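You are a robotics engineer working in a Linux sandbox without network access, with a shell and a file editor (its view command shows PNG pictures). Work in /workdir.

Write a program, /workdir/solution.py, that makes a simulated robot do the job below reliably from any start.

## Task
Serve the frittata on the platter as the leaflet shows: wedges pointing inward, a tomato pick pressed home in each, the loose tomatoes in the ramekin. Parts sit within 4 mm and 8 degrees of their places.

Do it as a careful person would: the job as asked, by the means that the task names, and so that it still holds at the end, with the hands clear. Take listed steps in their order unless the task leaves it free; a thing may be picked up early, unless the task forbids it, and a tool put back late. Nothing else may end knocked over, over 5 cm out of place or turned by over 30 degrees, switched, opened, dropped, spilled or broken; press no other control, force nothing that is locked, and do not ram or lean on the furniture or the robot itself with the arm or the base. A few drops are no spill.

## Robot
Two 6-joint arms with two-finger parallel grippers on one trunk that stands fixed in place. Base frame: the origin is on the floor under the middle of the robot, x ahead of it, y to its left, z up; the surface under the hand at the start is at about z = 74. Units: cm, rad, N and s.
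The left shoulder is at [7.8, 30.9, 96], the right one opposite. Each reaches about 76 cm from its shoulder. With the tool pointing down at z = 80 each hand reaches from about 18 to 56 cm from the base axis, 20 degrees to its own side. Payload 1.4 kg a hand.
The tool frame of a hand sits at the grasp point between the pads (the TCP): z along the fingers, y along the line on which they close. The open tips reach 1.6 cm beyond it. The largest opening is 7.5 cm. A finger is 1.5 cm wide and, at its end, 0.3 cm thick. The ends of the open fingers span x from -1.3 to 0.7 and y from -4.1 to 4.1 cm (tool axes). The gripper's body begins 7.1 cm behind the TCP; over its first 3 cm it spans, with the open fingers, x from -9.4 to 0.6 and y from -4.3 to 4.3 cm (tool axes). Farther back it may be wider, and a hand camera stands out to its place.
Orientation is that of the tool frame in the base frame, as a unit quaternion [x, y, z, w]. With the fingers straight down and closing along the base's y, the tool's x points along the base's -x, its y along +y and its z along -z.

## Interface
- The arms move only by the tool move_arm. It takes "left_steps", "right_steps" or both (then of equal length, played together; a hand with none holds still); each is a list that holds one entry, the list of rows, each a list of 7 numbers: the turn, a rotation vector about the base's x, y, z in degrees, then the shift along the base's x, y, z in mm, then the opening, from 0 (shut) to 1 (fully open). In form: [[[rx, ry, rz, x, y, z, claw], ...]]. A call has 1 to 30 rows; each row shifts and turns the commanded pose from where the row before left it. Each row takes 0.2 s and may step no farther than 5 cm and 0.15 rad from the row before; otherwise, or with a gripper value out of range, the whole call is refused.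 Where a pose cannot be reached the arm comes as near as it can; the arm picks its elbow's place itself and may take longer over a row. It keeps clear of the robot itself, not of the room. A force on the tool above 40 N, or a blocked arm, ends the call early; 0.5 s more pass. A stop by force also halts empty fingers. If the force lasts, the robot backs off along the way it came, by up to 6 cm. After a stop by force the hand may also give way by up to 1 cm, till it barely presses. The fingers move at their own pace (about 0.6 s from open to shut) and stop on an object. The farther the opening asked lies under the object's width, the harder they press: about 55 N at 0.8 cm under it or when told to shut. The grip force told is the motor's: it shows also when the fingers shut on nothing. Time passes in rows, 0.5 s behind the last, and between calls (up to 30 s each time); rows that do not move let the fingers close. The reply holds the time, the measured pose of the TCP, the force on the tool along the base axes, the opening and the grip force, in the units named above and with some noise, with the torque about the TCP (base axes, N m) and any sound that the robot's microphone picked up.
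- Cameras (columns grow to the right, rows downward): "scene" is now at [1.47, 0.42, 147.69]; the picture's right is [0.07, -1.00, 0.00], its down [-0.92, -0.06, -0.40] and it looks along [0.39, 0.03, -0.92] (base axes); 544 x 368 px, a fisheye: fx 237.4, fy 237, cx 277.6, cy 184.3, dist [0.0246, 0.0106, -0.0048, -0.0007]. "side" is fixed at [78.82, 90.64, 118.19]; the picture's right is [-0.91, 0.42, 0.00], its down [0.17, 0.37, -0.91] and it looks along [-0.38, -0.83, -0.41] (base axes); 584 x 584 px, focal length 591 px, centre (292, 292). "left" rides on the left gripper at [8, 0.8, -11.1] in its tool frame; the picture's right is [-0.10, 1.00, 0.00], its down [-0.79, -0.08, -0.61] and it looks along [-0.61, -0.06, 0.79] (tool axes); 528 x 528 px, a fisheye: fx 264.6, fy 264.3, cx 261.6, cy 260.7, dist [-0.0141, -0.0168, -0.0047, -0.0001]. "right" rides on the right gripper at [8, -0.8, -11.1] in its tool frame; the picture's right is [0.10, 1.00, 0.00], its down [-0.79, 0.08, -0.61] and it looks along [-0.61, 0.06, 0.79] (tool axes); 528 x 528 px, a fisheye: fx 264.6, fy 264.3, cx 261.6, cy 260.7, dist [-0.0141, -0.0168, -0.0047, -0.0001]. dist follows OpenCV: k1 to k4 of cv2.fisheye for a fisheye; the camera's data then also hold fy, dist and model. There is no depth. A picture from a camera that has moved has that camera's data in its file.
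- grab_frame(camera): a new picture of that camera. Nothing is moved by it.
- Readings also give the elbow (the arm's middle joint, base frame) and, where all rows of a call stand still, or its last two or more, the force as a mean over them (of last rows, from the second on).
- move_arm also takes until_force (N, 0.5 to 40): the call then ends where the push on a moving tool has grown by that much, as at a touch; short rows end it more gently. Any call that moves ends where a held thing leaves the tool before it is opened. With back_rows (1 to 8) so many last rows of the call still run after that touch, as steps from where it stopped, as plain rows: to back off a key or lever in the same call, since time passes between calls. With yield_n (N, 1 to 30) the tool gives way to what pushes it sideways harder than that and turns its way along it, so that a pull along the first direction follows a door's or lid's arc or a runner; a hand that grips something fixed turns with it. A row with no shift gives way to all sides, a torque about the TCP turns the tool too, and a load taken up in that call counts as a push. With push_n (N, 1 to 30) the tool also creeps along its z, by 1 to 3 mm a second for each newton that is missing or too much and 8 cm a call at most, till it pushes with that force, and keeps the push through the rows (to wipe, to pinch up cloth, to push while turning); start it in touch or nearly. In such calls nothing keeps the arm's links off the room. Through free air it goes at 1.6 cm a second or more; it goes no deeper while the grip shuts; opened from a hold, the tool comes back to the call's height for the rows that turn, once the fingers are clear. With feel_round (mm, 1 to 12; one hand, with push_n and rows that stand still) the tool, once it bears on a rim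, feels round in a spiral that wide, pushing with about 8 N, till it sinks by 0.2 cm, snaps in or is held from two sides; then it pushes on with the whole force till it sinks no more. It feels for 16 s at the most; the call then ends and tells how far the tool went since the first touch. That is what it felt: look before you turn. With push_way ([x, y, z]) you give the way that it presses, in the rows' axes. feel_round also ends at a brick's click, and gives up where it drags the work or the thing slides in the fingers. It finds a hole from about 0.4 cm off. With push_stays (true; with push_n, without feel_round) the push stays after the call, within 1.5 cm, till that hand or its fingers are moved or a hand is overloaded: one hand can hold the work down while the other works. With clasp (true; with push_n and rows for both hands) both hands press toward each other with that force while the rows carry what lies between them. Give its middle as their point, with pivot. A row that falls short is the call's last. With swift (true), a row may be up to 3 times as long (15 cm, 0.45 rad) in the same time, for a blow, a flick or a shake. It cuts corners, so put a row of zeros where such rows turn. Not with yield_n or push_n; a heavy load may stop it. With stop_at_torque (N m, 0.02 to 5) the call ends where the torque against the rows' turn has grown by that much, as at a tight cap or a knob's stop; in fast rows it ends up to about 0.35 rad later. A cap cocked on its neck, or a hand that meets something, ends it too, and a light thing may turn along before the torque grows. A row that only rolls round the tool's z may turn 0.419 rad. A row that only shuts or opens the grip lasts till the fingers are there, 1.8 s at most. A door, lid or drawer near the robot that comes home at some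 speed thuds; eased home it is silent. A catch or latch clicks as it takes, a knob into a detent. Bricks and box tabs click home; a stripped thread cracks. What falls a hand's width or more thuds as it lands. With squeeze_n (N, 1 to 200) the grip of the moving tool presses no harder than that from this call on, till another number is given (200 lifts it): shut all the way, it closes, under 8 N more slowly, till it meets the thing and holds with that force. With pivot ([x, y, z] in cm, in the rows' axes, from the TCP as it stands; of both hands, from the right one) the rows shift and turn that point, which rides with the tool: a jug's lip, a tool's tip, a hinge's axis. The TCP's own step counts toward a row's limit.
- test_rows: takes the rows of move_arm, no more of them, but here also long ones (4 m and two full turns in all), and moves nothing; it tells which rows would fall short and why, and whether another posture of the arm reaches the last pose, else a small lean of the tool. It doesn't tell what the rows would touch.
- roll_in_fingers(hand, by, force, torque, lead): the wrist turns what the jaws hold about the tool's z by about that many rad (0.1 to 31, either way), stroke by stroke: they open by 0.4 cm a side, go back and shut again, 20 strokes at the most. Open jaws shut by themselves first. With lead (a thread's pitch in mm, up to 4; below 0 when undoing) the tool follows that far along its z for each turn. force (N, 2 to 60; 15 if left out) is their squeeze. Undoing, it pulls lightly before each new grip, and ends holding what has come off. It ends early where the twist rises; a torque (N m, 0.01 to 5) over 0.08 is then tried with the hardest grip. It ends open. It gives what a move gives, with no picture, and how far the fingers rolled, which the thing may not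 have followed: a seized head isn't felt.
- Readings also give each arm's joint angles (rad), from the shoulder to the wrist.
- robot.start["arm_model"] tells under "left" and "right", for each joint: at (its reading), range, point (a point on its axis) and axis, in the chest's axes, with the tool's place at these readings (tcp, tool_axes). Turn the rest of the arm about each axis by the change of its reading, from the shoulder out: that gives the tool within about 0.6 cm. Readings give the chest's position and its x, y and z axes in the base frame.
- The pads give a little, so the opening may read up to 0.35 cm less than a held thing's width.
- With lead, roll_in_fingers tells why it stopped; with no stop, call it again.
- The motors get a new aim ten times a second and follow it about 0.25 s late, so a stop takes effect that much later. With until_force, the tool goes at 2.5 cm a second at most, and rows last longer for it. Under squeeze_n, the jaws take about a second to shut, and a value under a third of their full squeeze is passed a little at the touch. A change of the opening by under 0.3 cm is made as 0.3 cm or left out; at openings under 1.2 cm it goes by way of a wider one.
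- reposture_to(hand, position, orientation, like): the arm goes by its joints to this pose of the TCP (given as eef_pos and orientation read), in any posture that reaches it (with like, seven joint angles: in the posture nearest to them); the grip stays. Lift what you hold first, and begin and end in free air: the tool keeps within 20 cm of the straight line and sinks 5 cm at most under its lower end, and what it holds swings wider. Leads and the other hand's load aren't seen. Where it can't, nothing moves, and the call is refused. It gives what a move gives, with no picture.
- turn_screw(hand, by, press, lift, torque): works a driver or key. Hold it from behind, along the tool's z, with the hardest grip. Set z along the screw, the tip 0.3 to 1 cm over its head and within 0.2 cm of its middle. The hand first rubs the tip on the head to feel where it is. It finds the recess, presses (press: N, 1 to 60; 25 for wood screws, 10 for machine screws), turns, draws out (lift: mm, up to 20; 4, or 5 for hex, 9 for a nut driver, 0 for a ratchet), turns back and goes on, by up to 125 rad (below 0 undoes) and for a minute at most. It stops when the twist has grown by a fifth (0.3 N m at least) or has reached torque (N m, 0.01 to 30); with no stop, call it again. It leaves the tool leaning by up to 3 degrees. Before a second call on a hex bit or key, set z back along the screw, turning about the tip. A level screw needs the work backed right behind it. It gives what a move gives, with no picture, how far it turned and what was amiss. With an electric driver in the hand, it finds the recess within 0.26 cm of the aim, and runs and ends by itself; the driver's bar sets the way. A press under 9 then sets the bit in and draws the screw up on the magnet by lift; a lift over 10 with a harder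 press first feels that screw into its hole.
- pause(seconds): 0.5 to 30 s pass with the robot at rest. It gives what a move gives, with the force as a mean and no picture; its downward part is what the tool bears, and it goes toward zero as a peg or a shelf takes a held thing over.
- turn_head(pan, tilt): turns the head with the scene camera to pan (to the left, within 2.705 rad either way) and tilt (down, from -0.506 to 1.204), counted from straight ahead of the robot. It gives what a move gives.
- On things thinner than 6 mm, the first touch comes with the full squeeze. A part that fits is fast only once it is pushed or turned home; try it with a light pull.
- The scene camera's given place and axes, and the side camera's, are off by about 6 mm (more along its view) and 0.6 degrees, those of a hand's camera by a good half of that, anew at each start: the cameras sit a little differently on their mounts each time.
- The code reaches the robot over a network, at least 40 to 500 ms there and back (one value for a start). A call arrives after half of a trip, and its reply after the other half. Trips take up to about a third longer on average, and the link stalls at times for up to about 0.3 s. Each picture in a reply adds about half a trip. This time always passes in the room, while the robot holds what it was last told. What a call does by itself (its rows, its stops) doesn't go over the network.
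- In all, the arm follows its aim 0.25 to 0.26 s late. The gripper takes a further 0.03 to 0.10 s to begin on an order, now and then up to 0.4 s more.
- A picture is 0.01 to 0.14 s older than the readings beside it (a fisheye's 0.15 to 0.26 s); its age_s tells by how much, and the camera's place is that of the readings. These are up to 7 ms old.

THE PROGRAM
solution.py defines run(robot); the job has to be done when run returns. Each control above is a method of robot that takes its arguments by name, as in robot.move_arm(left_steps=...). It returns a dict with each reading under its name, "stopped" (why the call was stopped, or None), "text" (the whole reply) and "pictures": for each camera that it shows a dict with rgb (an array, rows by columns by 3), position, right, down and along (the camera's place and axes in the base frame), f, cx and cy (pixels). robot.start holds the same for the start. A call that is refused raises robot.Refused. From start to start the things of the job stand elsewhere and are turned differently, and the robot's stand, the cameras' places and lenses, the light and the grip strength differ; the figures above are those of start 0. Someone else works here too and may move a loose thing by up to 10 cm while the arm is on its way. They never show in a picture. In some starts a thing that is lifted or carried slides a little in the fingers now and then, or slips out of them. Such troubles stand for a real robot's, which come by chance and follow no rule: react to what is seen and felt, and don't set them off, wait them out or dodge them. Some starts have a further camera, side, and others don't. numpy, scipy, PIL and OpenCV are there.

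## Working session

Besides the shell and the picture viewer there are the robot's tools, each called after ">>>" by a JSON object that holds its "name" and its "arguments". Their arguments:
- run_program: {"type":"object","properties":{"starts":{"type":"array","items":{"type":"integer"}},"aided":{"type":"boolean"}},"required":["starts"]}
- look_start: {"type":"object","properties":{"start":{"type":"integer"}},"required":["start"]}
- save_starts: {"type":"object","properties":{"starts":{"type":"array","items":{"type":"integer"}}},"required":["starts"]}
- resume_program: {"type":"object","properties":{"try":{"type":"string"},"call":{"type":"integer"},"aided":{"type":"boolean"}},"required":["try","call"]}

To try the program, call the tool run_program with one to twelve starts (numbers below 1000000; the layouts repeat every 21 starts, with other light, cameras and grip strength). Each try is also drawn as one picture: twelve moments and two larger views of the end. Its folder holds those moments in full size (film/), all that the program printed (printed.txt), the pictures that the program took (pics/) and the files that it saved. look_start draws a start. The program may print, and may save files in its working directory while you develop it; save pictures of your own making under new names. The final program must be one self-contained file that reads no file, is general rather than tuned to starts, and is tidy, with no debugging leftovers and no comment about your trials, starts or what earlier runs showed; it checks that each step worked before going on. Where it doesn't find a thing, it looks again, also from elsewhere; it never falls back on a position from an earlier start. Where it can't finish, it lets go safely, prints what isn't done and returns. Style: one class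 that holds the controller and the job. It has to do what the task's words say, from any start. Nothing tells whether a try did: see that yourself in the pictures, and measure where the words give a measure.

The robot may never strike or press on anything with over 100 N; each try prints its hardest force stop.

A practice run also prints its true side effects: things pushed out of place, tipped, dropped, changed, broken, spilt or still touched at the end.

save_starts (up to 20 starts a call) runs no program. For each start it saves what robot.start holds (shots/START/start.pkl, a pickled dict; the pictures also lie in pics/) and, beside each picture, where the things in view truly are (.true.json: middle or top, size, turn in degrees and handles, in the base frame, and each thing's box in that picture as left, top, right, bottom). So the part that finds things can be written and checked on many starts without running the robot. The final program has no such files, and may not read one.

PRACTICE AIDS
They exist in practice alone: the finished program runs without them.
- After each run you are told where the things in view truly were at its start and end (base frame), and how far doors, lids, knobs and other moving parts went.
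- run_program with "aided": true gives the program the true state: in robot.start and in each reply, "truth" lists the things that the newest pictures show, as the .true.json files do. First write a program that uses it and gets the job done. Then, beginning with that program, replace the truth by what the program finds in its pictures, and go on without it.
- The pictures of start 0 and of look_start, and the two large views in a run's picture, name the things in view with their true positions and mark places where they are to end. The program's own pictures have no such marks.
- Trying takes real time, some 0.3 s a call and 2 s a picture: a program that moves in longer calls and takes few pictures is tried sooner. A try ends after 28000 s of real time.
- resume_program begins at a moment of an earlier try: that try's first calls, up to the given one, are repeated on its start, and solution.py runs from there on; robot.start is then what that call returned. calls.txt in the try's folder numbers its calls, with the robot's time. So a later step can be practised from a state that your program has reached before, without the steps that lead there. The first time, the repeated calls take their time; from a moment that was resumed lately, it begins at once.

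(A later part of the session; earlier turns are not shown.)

```bash
cd /workdir; wc -l src/*.py; cat src/a_geometry.py src/b_views.py
```

```text
   417 src/a_geometry.py
   252 src/b_views.py
   247 src/b_wfind.py
    88 src/c_room.py
   331 src/d_plan.py
   196 src/e_motion.py
   127 src/f_look.py
   171 src/g_handle.py
   165 src/h_job.py
  1994 total
"""Serves the frittata as the leaflet shows it.

The hands' cameras survey the table, and the same pictures calibrate the arms. The far side of the
platter is out of reach, so a hand draws it nearer first. The ramekin, the tomatoes, the wedges and
the picks then go onto it in the leaflet's order, and at the end it is eased back to its place.
Lengths are in cm, angles in rad, forces in N; a pose is a 4 x 4 matrix in the base frame.
"""
import itertools
import re
from collections import Counter
from types import SimpleNamespace as Record

import cv2
import numpy as np
from scipy import ndimage
from scipy.spatial import ConvexHull
from scipy.spatial.transform import Rotation

HANDS = ("left", "right")
TABLE = 74.0
UP = np.array([0.0, 0.0, 1.0])
DOWNWARD = np.diag([-1.0, 1.0, -1.0])
SECTOR = np.pi / 3
deg = np.radians


# ---------------------------------------------------------------- geometry

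def norm(v):
    return np.linalg.norm(v, axis=-1)


def unit(v):
    return np.asarray(v, float) / (norm(v)[..., None] + 1e-12)


def wrap(angle, period=2 * np.pi):
    return (angle + period / 2) % period - period / 2


def heading(v):
    return np.arctan2(v[..., 1], v[..., 0])


def polar(angle):
    return np.stack([np.cos(angle), np.sin(angle), np.zeros_like(angle)], -1)


def about(axis, angle):
    """Rotation matrices about one of the coordinate axes."""
    out = np.zeros(np.shape(angle) + (3, 3))
    i, j = (axis + 1) % 3, (axis + 2) % 3
    out[..., axis, axis] = 1
    out[..., i, i] = out[..., j, j] = np.cos(angle)
    out[..., j, i] = np.sin(angle)
    out[..., i, j] = -np.sin(angle)
    return out


def turn(vector):
    return Rotation.from_rotvec(vector).as_matrix()


def turn_between(a, b):
    """The least rotation that takes direction a to direction b."""
    return turn(unit(np.cross(a, b)) * np.arccos(np.clip(unit(a) @ unit(b), -1, 1)))


def pose(rotation, position):
    out = np.zeros(np.broadcast_shapes(np.shape(rotation)[:-2], np.shape(position)[:-1]) + (4, 4))
    out[..., :3, :3], out[..., :3, 3], out[..., 3, 3] = rotation, position, 1
    return out


def rot(frame):
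    return frame[..., :3, :3]


def pos(frame):
    return frame[..., :3, 3]


def inverse(frame):
    back = np.swapaxes(rot(frame), -1, -2)
    return pose(back, -(back @ frame[..., :3, 3:])[..., 0])


def apply(frame, points):
    """Points of a frame, given in its parent; many frames take a list of points each."""
    offset = pos(frame) if np.ndim(points) == 1 or frame.ndim == 2 else pos(frame)[..., None, :]
    return np.asarray(points, float) @ np.swapaxes(rot(frame), -1, -2) + offset


def shifted(frame, by):
    return pose(rot(frame), pos(frame) + by)


def nudged(frame, twist):
    """The frame turned about its origin by twist[:3] and shifted by twist[3:]."""
    return pose(turn(twist[:3]) @ rot(frame), pos(frame) + twist[3:])


def twist_to(a, b):
    return np.r_[Rotation.from_matrix(rot(b) @ rot(a).T).as_rotvec(), pos(b) - pos(a)]


def placed(rotation, local, point):
    """Poses with these rotations that bring their own point `local` to `point`."""
    return pose(rotation, point - (rotation @ np.asarray(local, float)[..., None])[..., 0])


def grid(*axes):
    return [a.ravel() for a in np.meshgrid(*axes, indexing="ij")]


def tool_rotation(yaw, bank, tilt):
    """Fingers down; tilt leans them away from the camera, bank lifts one finger over the other."""
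    return about(2, yaw) @ about(0, bank) @ about(1, -np.asarray(tilt)) @ DOWNWARD


def backed(tool, height):
    """The tool drawn back between its fingers' faces, as steeply as can be."""
    closing = tool[..., :3, 1]
    return shifted(tool, height * unit(UP - closing * closing[..., 2:]))


def eased(count):
    t = np.arange(1, count + 1) / count
    return 1 - (1 - t) ** 2 * (1 + 2 * t)


def steady(count):
    steps = np.minimum(np.arange(1, count + 1), np.arange(count, 0, -1)).clip(0, 8)
    return np.cumsum(steps) / steps.sum()


# ---------------------------------------------------------------- arms

STIFFNESS = np.array([80.0, 80.0, 80.0, 10.0, 10.0, 10.0])
FULL_GAP = 7.5
# How an arm departs from its readings: joint offsets, sag per N m, play, the camera's seat, the base's place.
FLAW_MEAN = np.r_[0, -5, -3, -10, 0, 0, 0, 0.85, -0.15, 6, 0, 7, -2, [0] * 14] / 1e3
FLAW_SPREAD = np.r_[8, 8, 8, 35, 30, 30, 0.1, 0.5, 0.6, 3, 8, 5, 1, [0.4] * 5, [5] * 3, [300] * 3, [3000] * 3] / 1e3
# How far a joint trails its command, in mrad: constant, friction, load, friction under load.
LAG_MEAN = np.array([[0, 8, 0, 0], [-2, 10.5, -0.4, 2.4], [-3, 11, 0, 1.5], [0, 19, 0, 3], [0, 19, 0, 0], [0, 16, 0, 0]])
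LAG_SPREAD = np.array([2, 3, 0.3, 0.4] * 6)
# At rest only the turntable keeps some of its drive, which holds it to one side of its play.
REST_DRIVE = np.array([0.35, 0, 0, 0, 0, 0])
# How well the commanded pose is known after the robot has set it to the measured one, in (mm, mrad) squared.
OFFSET_DOUBT = np.diag([2.0, 2, 2, 6, 6, 6]) ** 2
# By how much a joint misses a small step, as it sticks and slips.
JITTER = np.array([1.2, 4, 5, 4, 3, 3]) / 1e3


def read_arm(start, hand):
    """The arm's dimensions and limits: a turntable, three parallel joints, a side joint and a roll."""
    model, used = start["arm_model"][hand], [0, 1, 3, 4, 5, 6]
    chest = np.round(start["chest position"], 1)
    point, axis, at = (np.array(model[key], float)[used] for key in ("point", "axis", "at"))
    point += chest
    tool, outward = np.array(model["tool_axes"]).T, np.cross(axis[1], UP)
    sign = np.sign([axis[0, 2], 1, 1, 1, axis[4] @ outward, -axis[5] @ tool[:, 2]])
    forearm = point[3] - point[2]
    bend = at[1] + at[2] - np.arctan2(forearm @ outward, forearm[2])
    zero = np.array([0, 0, bend, -bend, np.pi / 2, 0])
    reach = np.linalg.lstsq(np.c_[axis[4], -axis[5]], point[5] - point[4], rcond=None)[0][0]
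    wrist = point[4] + reach * axis[4]
    limits = (np.array(model["range"])[used] - zero[:, None]) * sign[:, None]
    arm = Record(name=hand, base=np.r_[point[0, :2], point[1, 2]], flaws=FLAW_MEAN, slack=np.zeros(6),
                 low=limits.min(1), high=limits.max(1),
                 links=[(point[1] - point[0]) @ outward, norm(point[2] - point[1]), norm(forearm), norm(wrist - point[3])],
                 tcp=(np.array(model["tcp"]) + chest - wrist) @ tool)
    # Whatever the flaws are, together they leave the fingertips within millimetres of their reading at the start.
    q = (at - zero) * sign
    lever = 100 * jacobian(arm, q)[:3]
    drift = np.hstack([lever, lever * joint_loads(arm, q), np.zeros((3, 12)), np.eye(3)])
    arm.flaws = arm.flaw_mean = np.r_[FLAW_MEAN[:24], -drift @ FLAW_MEAN]
    arm.flaw_hold = np.diag(FLAW_SPREAD ** -2) + drift.T @ drift / 0.3 ** 2
    return arm


def skeleton(arm, q):
    """Shoulder, elbow, end of the forearm, wrist and the tool's pose."""
    outward, pitch = polar(q[..., 0]), np.cumsum(q[..., 1:4], -1)
    joints = [arm.base + arm.flaws[24:] + arm.links[0] * outward]
    for i in range(3):
        along = np.sin(pitch[..., i, None]) * outward + np.cos(pitch[..., i, None]) * UP
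        joints.append(joints[-1] + arm.links[i + 1] * along)
    rotation = (about(2, q[..., 0]) @ about(1, pitch[..., 2] - np.pi) @ about(0, q[..., 4])
                @ about(2, q[..., 5]) @ DOWNWARD)
    return (*joints, pose(rotation, joints[-1] + rotation @ arm.tcp))


def tool_pose(arm, q):
    return skeleton(arm, q)[-1]


def joint_angles(arm, tool):
    wrist = pos(tool) - rot(tool) @ arm.tcp - arm.base - arm.flaws[24:]
    yaw = heading(wrist)
    m = about(2, -yaw) @ rot(tool) @ DOWNWARD
    pitch = np.arctan2(m[..., 0, 2], m[..., 2, 2]) + np.pi
    offset, upper, fore, link = arm.links
    x = norm(wrist[..., :2]) - offset - link * np.sin(pitch)
    z = wrist[..., 2] - link * np.cos(pitch)
    elbow = np.arccos(np.clip((x * x + z * z - upper ** 2 - fore ** 2) / (2 * upper * fore), -1, 1))
    shoulder = np.arctan2(x, z) - np.arctan2(fore * np.sin(elbow), upper + fore * np.cos(elbow))
    return np.stack([yaw, shoulder, elbow, pitch - shoulder - elbow, -np.arcsin(np.clip(m[..., 1, 2], -1, 1)),
                     np.arctan2(m[..., 1, 0], m[..., 1, 1])], -1)


def read_angles(arm, tool):
    """The joint angles that belong to a pose as the robot reports it."""
    return joint_angles(arm, shifted(tool, arm.flaws[24:]))


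def joint_room(arm, q):
    """How far the joints are from their stops and the elbow from being stretched; below 0 is too near."""
    return np.minimum(np.minimum(q - arm.low, arm.high - q).min(-1) - 0.09, q[..., 2] - 0.28)


def joint_loads(arm, q):
    """The torque of gravity on each joint, in N m."""
    shoulder, elbow, end, wrist, tool = skeleton(arm, q)
    centres = np.array([(shoulder + elbow) / 2, (elbow + end) / 2, (end + wrist) / 2, wrist + rot(tool) @ [0.3, 0, 5.5]])
    weights = np.outer([1.3, 1.0, 0.45, 0.9], -0.0981 * UP)
    across = polar(q[0] + np.pi / 2)
    side = about(2, q[0]) @ about(1, q[1:4].sum() - np.pi)[:, 0]
    hinges = [(shoulder, across, 0), (elbow, across, 1), (end, across, 2), (wrist, side, 3), (wrist, -tool[:3, 2], 3)]
    return np.array([0] + [np.cross(centres[i:] - at, weights[i:]).sum(0) @ axis for at, axis, i in hinges])


def joint_flaws(flaws, loads, way):
    """True joint angles less their readings."""
    return flaws[:6] + flaws[6:12] * loads + flaws[12:18] * way


def jacobian(arm, q, point=(0, 0, 0)):
    """Per joint: the shift of a point of the tool in m, then the tool's turn in its own axes."""
    here, there = tool_pose(arm, q), tool_pose(arm, q + 1e-4 * np.eye(6))
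    shift = (apply(there, point) - apply(here, point)) / 100
    return np.hstack([shift, Rotation.from_matrix(rot(here).T @ rot(there)).as_rotvec()]).T * 1e4


def trim(arm, q, goal, point):
    """A small step toward a pose, judged at a point of the tool, by only those joints that are worth their jitter."""
    tool, weights = tool_pose(arm, q), np.array([1, 1, 0.5, 3, 3, 3])
    lack = weights * np.r_[apply(goal, point) - apply(tool, point), twist_to(tool, goal)[:3] @ rot(tool)]
    levers = (weights * [100, 100, 100, 1, 1, 1])[:, None] * jacobian(arm, q, point)
    choices = np.array(list(itertools.product((0, 1), repeat=6)))
    steps = np.linalg.pinv(levers * choices[:, None]) @ lack
    return steps[np.argmin(norm(lack - steps @ levers.T) ** 2 + choices @ (norm(levers.T) * JITTER) ** 2 + norm(steps) ** 2)]


def lag_terms(arm, q, way):
    """What the trailing of the joints is linear in: their friction, and an offset of the commanded pose."""
    loads, terms = joint_loads(arm, q), np.zeros((6, 30))
    for j in range(6):
        terms[j, 4 * j:4 * j + 4] = 1, way[j], loads[j], way[j] * abs(loads[j])
    jac = jacobian(arm, q)
    terms[:, 24:] = np.linalg.solve(jac.T @ jac + 1e-4 * np.eye(6), jac.T)
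    return terms


def command_for(arm, reading, drive):
    """The command under which the joints stand at a reading, driven by these shares of their friction."""
    return reading + lag_terms(arm, reading, drive) @ arm.lag / 1e3


# ---------------------------------------------------------------- shapes

def ring(radius, z, count=32):
    return radius * polar(np.arange(count) * 2 * np.pi / count) + z * UP


def convex(points, tint=None, radius=None, hollow=False):
    """A convex part; one with a tint is looked for in pictures, one with a radius is a ball."""
    points = np.asarray(points, float)
    middle = points.mean(0)
    return Record(points=points, tint=tint, radius=radius, hollow=hollow, middle=middle, size=norm(points - middle).max(),
                  planes=np.unique(ConvexHull(points).equations.round(4), axis=0))


def ball(radius, tint=None, at=0.0):
    rings = [ring(radius * np.cos(a), radius * np.sin(a), 10) for a in deg([-75, -45, -15, 15, 45, 75])]
    return convex(at + np.vstack(rings), tint, radius)


def prism(corners, bottom, top, tint=None):
    return convex([[x, y, z] for z in (bottom, top) for x, y in corners], tint)


def dish(low_radius, bottom, high_radius, top, tint, count):
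    return convex(np.vstack([ring(low_radius, bottom, count), ring(high_radius, top, count)]), tint, hollow=True)


def slab(length, width, height, corner, tint):
    arcs = [(np.sign(np.cos(a)) * (length / 2 - corner) + corner * np.cos(a), np.sign(np.sin(a)) * (width / 2 - corner) + corner * np.sin(a))
            for a in deg(np.add.outer([0, 90, 180, 270], [1, 30, 60, 89]).ravel())]
    return prism(arcs, 0, height, tint)


def pick_parts(at):
    """A tomato, the green slice under it, the stick and its knob."""
    return [ball(1.17, "red", at), convex(at + np.vstack([ring(1.33, -1.82), ring(1.33, -1.28)]), "green"),
            convex(at + np.vstack([ring(0.14, 3.3, 6), ring(0.14, -2.9, 6), PICK_TIP])), ball(0.35, None, at + 3.37 * UP)]


RIM = 14.71
FLOOR = 0.8
WEDGE_PLACE = 9.08
# Half of a wedge's outline, at mid height and at its faces; the edges between are rounded off.
WEDGE_OUTLINE = np.array([[(-4.32, 0.05), (-4.18, 0.235), (3.85, 2.485), (4.02, 2.39), (4.27, 1.2), (4.36, 0)],
                          [(-4.23, 0.01), (-4.13, 0.15), (3.8, 2.4), (3.94, 2.34), (4.18, 1.2), (4.27, 0)]])
HOLE = np.array([1.35, 0.0, 1.3])
PICK_TIP = np.array([0.0, 0.0, -3.85])
PICK_SEAT = HOLE + 1.85 * UP
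SHAPES = {
    "platter": [dish(13.85, 0.2, RIM, 1.63, "white", 120), dish(3.72, FLOOR, 3.72, 1.3, None, 32)],
    "board": [slab(23.6, 22.6, 1.2, 2.0, "brown")],
    "holder": [slab(8.8, 15.0, 2.5, 0.6, "brown")],
    "tray": [slab(4.8, 21.8, 0.6, 1.6, "white")],
    "ramekin": [dish(3.5, 0.07, 4.3, 3.34, "blue", 48)],
    "tomato": [ball(1.17, "red")],
    "wedge": [convex([(x, side * y, z) for i, z in ((1, -1.24), (0, -1.15), (0, 1.18), (1, 1.27))
                      for x, y in WEDGE_OUTLINE[i] for side in (1, -1)], "egg")],
    "pick": pick_parts(0.0),
}
PIERCED_WEDGE = SHAPES["wedge"] + pick_parts(PICK_SEAT)
# Hollow things as lines in their section (radius, height, radius, height, half thickness).
SECTIONS = {"platter": [(0, 0.4, 13.5, 0.4, 0.35), (13.8, 0.3, 14.35, 1.2, 0.38), (3.88, 0.4, 3.88, 1.0, 0.2)],
            "ramekin": [(0, 0.2, 3.2, 0.2, 0.2), (3.2, 0.2, 4.1, 3.2, 0.2)]}

# A finger from its tip backward: z, front edge, back edge, thickness.
FINGER = np.array([[1.6, 0.55, 0.0, 0.3], [0.9, 0.62, -0.7, 0.38], [0.0, 0.7, -1.7, 0.5], [-0.8, 0.75, -2.55, 0.7],
                   [-2.0, 0.8, -3.9, 1.25], [-3.5, 0.9, -5.5, 1.95], [-5.0, 1.0, -8.5, 2.6], [-6.5, 1.0, -9.0, 2.6]])
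FINGER_PARTS = [(side, convex([[x, side * y, z] for z, front, back, thick in rows for x in (front, back) for y in (0, thick)]))
                for side in (1, -1) for rows in (FINGER[:4], FINGER[3:6], FINGER[5:] * [1, 1, 0.6, 1])]
FINGER_EDGES = np.array([[np.interp(-z, -FINGER[:, 0], FINGER[:, i]), 0, z] for i in (1, 2) for z in np.arange(1.6, -2.5, -0.1)])
< truncated lines 351-408 >
...pan = flat - [r0, z0], np.array([r1 - r0, z1 - z0])
            out.append(norm(offset - np.outer(np.clip(offset @ span / (span @ span), 0, 1), span)) - thick)
        if thing.kind == "platter":
            aside = flat[:, 0] * np.sin(wrap(heading(local), SECTOR))
            out.append(norm(np.c_[aside, flat[:, 0] - np.clip(flat[:, 0], 4, 14), np.maximum(flat[:, 1] - 0.95, 0)]) - 0.25)
        return np.min(out, 0)
    return np.min([norm(local - part.middle) - part.radius if part.radius
                   else (local @ part.planes[:, :3].T + part.planes[:, 3]).max(1) for part in thing.parts], 0)


def parts_of(things):
    return [(part, thing.pose) for thing in things for part in thing.parts]


def corners(thing):
    return np.vstack([part.points for part in thing.parts])


def pierced(thing):
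    return len(thing.parts) == len(PIERCED_WEDGE)



# ---------------------------------------------------------------- pictures

# A pixel is described by how yellow, how red and how bright it is; a tint is a direction in that space.
TINTS = {"red": (0, 1, 0), "egg": (1, -1.5, 0), "green": (0.4, -1, 0), "blue": (-1, 0, -0.2), "white": (-1, 0, 0),
         "brown": (0, 4, -0.1)}
# By how much a tint must exceed the table's to count at all, and to count in full.
RAMPS = {"red": (0.3, 0.6), "egg": (0.08, 0.25), "green": (0.04, 0.14), "blue": (0.5, 0.65), "white": (0.06, 0.18),
         "brown": (0.05, 0.3)}
LENS_CIRCLE = 272
JOINT_SLACK = 0.0025


def camera_pose(picture):
    axes = np.array([picture[key] for key in ("right", "down", "along")]).T
    return pose(Rotation.from_matrix(axes).as_matrix(), picture["position"])


def make_view(picture, arm, other):
    """A picture of a hand's camera, with its colours, its place and how far the robot lets it see."""
    red, green, blue = cv2.split(np.log(cv2.GaussianBlur(picture["rgb"].astype(np.float32), (0, 0), 0.7) + 4))
    view = Record(arm=arm, rgb=picture["rgb"], colour=cv2.merge([(red + green) / 2 - blue, red - green, (red + green + blue) / 3]),
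                  focal=np.array([picture["f"], picture["fy"]]), centre=np.array([picture["cx"], picture["cy"]]),
                  dist=picture["dist"], reading=read_angles(arm, camera_pose(picture) @ inverse(arm.seat)),
                  way=arm.way, slack=np.zeros(6))
    view.loads = joint_loads(arm, view.reading)
    view.tool, view.eye = mounted(view, arm.flaws)
    height, width = view.rgb.shape[:2]
    pixels = np.stack(np.meshgrid(np.arange(1, width, 2.0), np.arange(1, height, 2.0)), -1)
    rays = rays_of(view, pixels.reshape(-1, 2))
    depth = np.where(norm(pixels - view.centre).ravel() < LENS_CIRCLE, np.inf, 0)
    for part, frame in hand_parts(view.tool, arm.gap) + hand_parts(true_pose(other), other.gap):
        depth = np.minimum(depth, entry(part, frame, pos(view.eye), rays, 0.2))
    mount = apply(true_pose(other), [[2, 0, -12], [8, 0, -12]]), (3, 3)
    for spheres in (link_spheres(arm, view.reading), link_spheres(other, true_angles(other)), mount):
        for centre, radius in zip(*spheres):
            depth = np.minimum(depth, ball_entry(centre - pos(view.eye), radius + 0.5, rays))
    view.depth = np.pad(depth.reshape(pixels.shape[:2])[2:-2, 2:-2], 2).astype(np.float32)
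    return view


def mounted(view, flaws):
    """The poses of the tool and of the camera, had the arm these flaws."""
    tool = tool_pose(view.arm, view.reading + joint_flaws(flaws, view.loads, view.way) + view.slack)
    tool = shifted(tool, flaws[24:] - view.arm.flaws[24:])
    return tool, tool @ view.arm.seat @ pose(turn(flaws[18:21]), flaws[21:24])


def lens(view, angle):
    return 1 + np.polyval([*view.dist[::-1], 0], angle ** 2)


def project(view, points):
    local = (points - pos(view.eye)) @ rot(view.eye)
    aside = norm(local[..., :2]) + 1e-9
    angle = np.arctan2(aside, local[..., 2])
    return local[..., :2] * (angle * lens(view, np.minimum(angle, 1.2)) / aside)[..., None] * view.focal + view.centre


def rays_of(view, pixels):
    flat = (pixels - view.centre) / view.focal
    angle = bent = norm(flat)
    for _ in range(4):
        angle = bent / lens(view, np.minimum(angle, 1.2))
    return np.c_[unit(flat) * np.sin(angle)[:, None], np.cos(angle)] @ rot(view.eye).T


def sample(image, pixels, mode=cv2.INTER_LINEAR):
    """The image's values at any array of pixels."""
    count = pixels.size // 2
    rows = np.resize((pixels - 0.5).astype(np.float32), (count // 512 + 1, 512, 2))
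    values = cv2.remap(image, rows, None, mode, borderMode=cv2.BORDER_REPLICATE)
    return values.reshape(-1, *image.shape[2:])[:count].reshape(pixels.shape[:-1] + image.shape[2:]).astype(np.float32)


def ball_entry(centre, radius, rays):
    along = rays @ centre
    inside = radius ** 2 - centre @ centre + along ** 2
    return np.where((inside > 0) & (along > 0), along - np.sqrt(np.abs(inside)), np.inf)


def entry(part, frame, eye, rays, pad=0.0):
    """How far rays from the eye go until they enter the part."""
    eye, rays = apply(inverse(frame), eye), rays @ rot(frame)
    if part.radius:
        return ball_entry(part.middle - eye, part.radius + pad, rays)
    out = np.full(len(rays), np.inf)
    aside = part.middle - eye
    near = norm(np.cross(rays, aside)) < part.size + pad + 0.5
    slope = rays[near] @ part.planes[:, :3].T + 1e-9
    cut = -(part.planes[:, :3] @ eye + part.planes[:, 3] - pad) / slope
    first, last = np.where(slope < 0, cut, 0).max(1, initial=0), np.where(slope > 0, cut, np.inf).min(1, initial=np.inf)
    through_opening = part.hollow & (np.abs(eye[2] + first * rays[near, 2] - part.points[:, 2].max() - pad) < 0.01)
    out[near] = np.where(first < last, np.where(through_opening, last, first), np.inf)
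    return out


def in_sight(view, points, blockers=()):
    """The pixels of points, and which of the points neither the robot nor a blocking part hides."""
    pixels, away = project(view, points), points - pos(view.eye)
    seen = sample(view.depth, pixels / 2, cv2.INTER_NEAREST) > norm(away)
    for part, frame in blockers:
        if seen.any():
            seen[seen] = entry(part, frame, pos(view.eye), unit(away[seen]), 0.03) > norm(away[seen])
    return pixels, seen


def outline(part, eye):
    """Points on the part's silhouette as seen from the eye, with their tangents."""
    count = int(np.clip(14 * part.size + 20, 36, 130))
    ahead = unit(part.middle - eye)
    right = unit(np.cross(ahead, [0.3, 0.5, 0.8]))
    down = np.cross(ahead, right)
    if part.radius:
        sine, circle = min(part.radius / norm(part.middle - eye), 1), ring(1, 0, count)[:, :2]
        return (part.middle + part.radius * (np.sqrt(1 - sine ** 2) * circle @ [right, down] - sine * ahead),
                circle @ [down, -right])
    away = part.points - eye
    flat = away @ np.c_[right, down] / np.maximum(away @ ahead, 0.01)[:, None]
    hull = part.points[cv2.convexHull(flat.astype(np.float32), returnPoints=False)[:, 0]]
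    sides = np.roll(hull, -1, 0) - hull
    ends = np.r_[0, np.cumsum(norm(unit(hull + sides - eye) - unit(hull - eye)))]
    spots = (np.arange(count) + 0.5) / count * ends[-1]
    k = np.searchsorted(ends, spots) - 1
    return hull[k] + sides[k] * ((spots - ends[k]) / np.diff(ends)[k])[:, None], unit(sides[k])


def peaks(responses, steps):
    """Where each row has its maximum, between samples, and how high that is."""
    i, rows = np.clip(responses.argmax(1), 1, len(steps) - 2), np.arange(len(responses))
    before, top, after = responses[rows, i - 1], responses[rows, i], responses[rows, i + 1]
    return steps[i] + np.clip((before - after) / np.minimum(2 * (before - 2 * top + after), -1e-9), -1, 1) * (steps[1] - steps[0]), top


def shade(view, tint, pixels):
    """How strongly pixels show a tint, with no heed to shades that lie far beyond its range."""
    low, high = RAMPS[tint]
    return np.clip((sample(view.colour, pixels) - view.arm.table) @ TINTS[tint], 2 * low - high, 2 * high - low)


def find_edges(view, tint, pixels, normals, width):
    """Along each normal: the offset at which the tint ends, and how sharply it does."""
    steps = np.arange(-2.5 * width - 2, 2.5 * width + 2.01, 0.5)
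    lines = pixels[:, None] + steps[:, None] * normals[:, None]
    lines = lines + np.array([-1, 0, 1])[:, None, None, None] * (normals[:, None, ::-1] * [1, -1])
    shades, rgb = shade(view, tint, lines).mean(0), sample(view.rgb, lines).mean(0)
    drop = np.pad(shades[:, :-6] - shades[:, 6:], ((0, 0), (3, 3)))
    rough, strength = peaks(drop * np.exp(-0.5 * (steps / (1.5 * width)) ** 2), steps)
    change = np.pad(norm(rgb[:, :-4] - rgb[:, 4:]), ((0, 0), (2, 2)))
    return peaks(change * np.exp(-0.5 * ((steps - rough[:, None]) / 1.5) ** 2), steps)[0], strength


def best_shift(view, pieces, reach):
    """The shift in the picture, within reach, that lays the pieces of an outline best on the edges of their tints."""
    shifts = np.stack(grid(*[np.arange(-reach, reach + 1, 2.0)] * 2), -1)
    drop = np.hstack([shade(view, tint, pixels + shifts[:, None] - 3 * normals) - shade(view, tint, pixels + shifts[:, None] + 3 * normals)
                      for _, pixels, normals, tint in pieces])
    return shifts[np.argmax(np.clip(drop, -0.3, 0.3).mean(1) - 0.03 * (norm(shifts) / reach) ** 2)]


def trace(view, thing, width, others=(), reach=0):
    """The visible outline of a thing: its own points, where the picture shows them, the normals, the contrast."""
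    eye, own = apply(inverse(thing.pose), pos(view.eye)), [part for part in thing.parts if part.tint]
    pieces = []
    for part in own:
        points, tangents = outline(part, eye)
        spot = unit(apply(thing.pose, part.middle) - pos(view.eye))
        blockers = [(other, thing.pose) for other in own if other is not part]
        for other, frame in others:
            away = apply(frame, other.middle) - pos(view.eye)
            if norm(np.cross(away, spot)) < other.size + part.size * norm(away) / norm(part.middle - eye) + 0.5:
                blockers.append((other, frame))
        pixels, seen = in_sight(view, apply(thing.pose, points), blockers)
        normals = unit(project(view, apply(thing.pose, points + 0.02 * tangents)) - pixels)[:, ::-1] * [1, -1]
        normals *= np.sign((normals * (pixels - project(view, apply(thing.pose, part.middle)))).sum(1))[:, None]
        if seen.any():
            pieces.append((points[seen], pixels[seen], normals[seen], part.tint))
    if sum(len(piece[0]) for piece in pieces) < 10:
        return None
    points, pixels, normals = (np.concatenate([piece[i] for piece in pieces]) for i in range(3))
    shift = best_shift(view, pieces, reach) if reach else 0
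    offsets, strength = np.hstack([find_edges(view, tint, at + shift, out, width) for _, at, out, tint in pieces])
    return Record(view=view, thing=thing, points=points, pixels=pixels + shift + offsets[:, None] * normals,
                  normals=normals, strength=strength)


def misses(sighting):
    """By how many pixels the outline misses the edges, and how that changes as its points move."""
    points = apply(sighting.thing.pose, sighting.points)
    errors = ((project(sighting.view, points + np.vstack([[0, 0, 0], 1e-3 * np.eye(3)])[:, None]) - sighting.pixels) * sighting.normals).sum(-1)
    return errors[0], points, (errors[1:] - errors[0]).T * 1e3


def on_edge(sighting):
    errors, _, slopes = misses(sighting)
    return (np.abs(errors) < 0.9 + 0.04 * norm(slopes)) & (sighting.strength > 0.08)


def adjust(views, things, widths, others=(), reach=0, arms=()):
    """Fits the poses of things to their outlines in the views; given arms, it fits their flaws as well.

    Each thing is held to thing.anchor with thing.hold, a weight matrix on its twist. It gets thing.due,
    the number of its outline's points in sight, thing.shown, those that lie on an edge, and their share, thing.match.
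    """
    spans = [slice(6 * i, 6 * i + 6) for i in range(len(things))]
    first = 6 * len(things)
    flaw_spans = {arm.name: np.arange(27) + first + 27 * i for i, arm in enumerate(arms)}
    slack_spans = [np.arange(6) + first + 27 * len(arms) + 6 * i for i in range(len(views) if arms else 0)]
    size = first + 27 * len(arms) + 6 * len(slack_spans)
    for width in widths:
        sightings = [(i, j, trace(view, thing, width, parts_of([t for t in [*things, *others] if t is not thing]), reach))
                     for i, view in enumerate(views) for j, thing in enumerate(things)]
        sightings = [entry for entry in sightings if entry[2]]
        for loose in (8, 3, 1.5, 1, 1) if reach else (2, 1, 1):
            normal, pull = 1e-6 * np.eye(size), np.zeros(size)
            for thing, span in zip(things, spans):
                normal[span, span] += thing.hold
                pull[span] -= thing.hold @ twist_to(thing.anchor, thing.pose)
            for arm in arms:
                span = flaw_spans[arm.name]
                normal[np.ix_(span, span)] += arm.flaw_hold
                pull[span] -= arm.flaw_hold @ (arm.flaws - arm.flaw_mean)
            levers = []
            for view, span in zip(views, slack_spans):
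                normal[span, span] += JOINT_SLACK ** -2
                pull[span] -= view.slack / JOINT_SLACK ** 2
                lever = np.array([twist_to(view.eye, mounted(view, view.arm.flaws + step)[1]) for step in 1e-5 * np.eye(27)]).T * 1e5
                levers.append(np.hstack([lever, lever[:, :6]]))
            for i, j, sighting in sightings:
                errors, points, slopes = misses(sighting)
                terms, index = np.hstack([np.cross(points - pos(things[j].pose), slopes), slopes]), np.r_[spans[j]]
                if arms:
                    terms = np.hstack([terms, -np.hstack([np.cross(points - pos(views[i].eye), slopes), slopes]) @ levers[i]])
                    index = np.r_[index, flaw_spans[views[i].arm.name], slack_spans[i]]
                weights = np.clip(sighting.strength / 0.15, 0, 1) / (1 + (errors / (0.6 * width * loose)) ** 2) / width ** 2
                normal[np.ix_(index, index)] += terms.T @ (terms * weights[:, None])
                pull[index] -= terms.T @ (weights * errors)
            step = np.linalg.solve(normal, pull)
            for thing, span in zip(things, spans):
                thing.pose = nudged(thing.pose, step[span])
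            for arm in arms:
                arm.flaws = arm.flaws + step[flaw_spans[arm.name]]
            for view, span in zip(views, slack_spans):
                view.slack = view.slack + step[span]
                view.tool, view.eye = mounted(view, view.arm.flaws)
        reach = 0
    for thing in things:
        hits = [on_edge(sighting) for _, _, sighting in sightings if sighting.thing is thing]
        thing.shown, thing.due = sum(hit.sum() for hit in hits), sum(len(hit) for hit in hits)
        thing.match = thing.shown / max(thing.due, 1)
    return sightings
```

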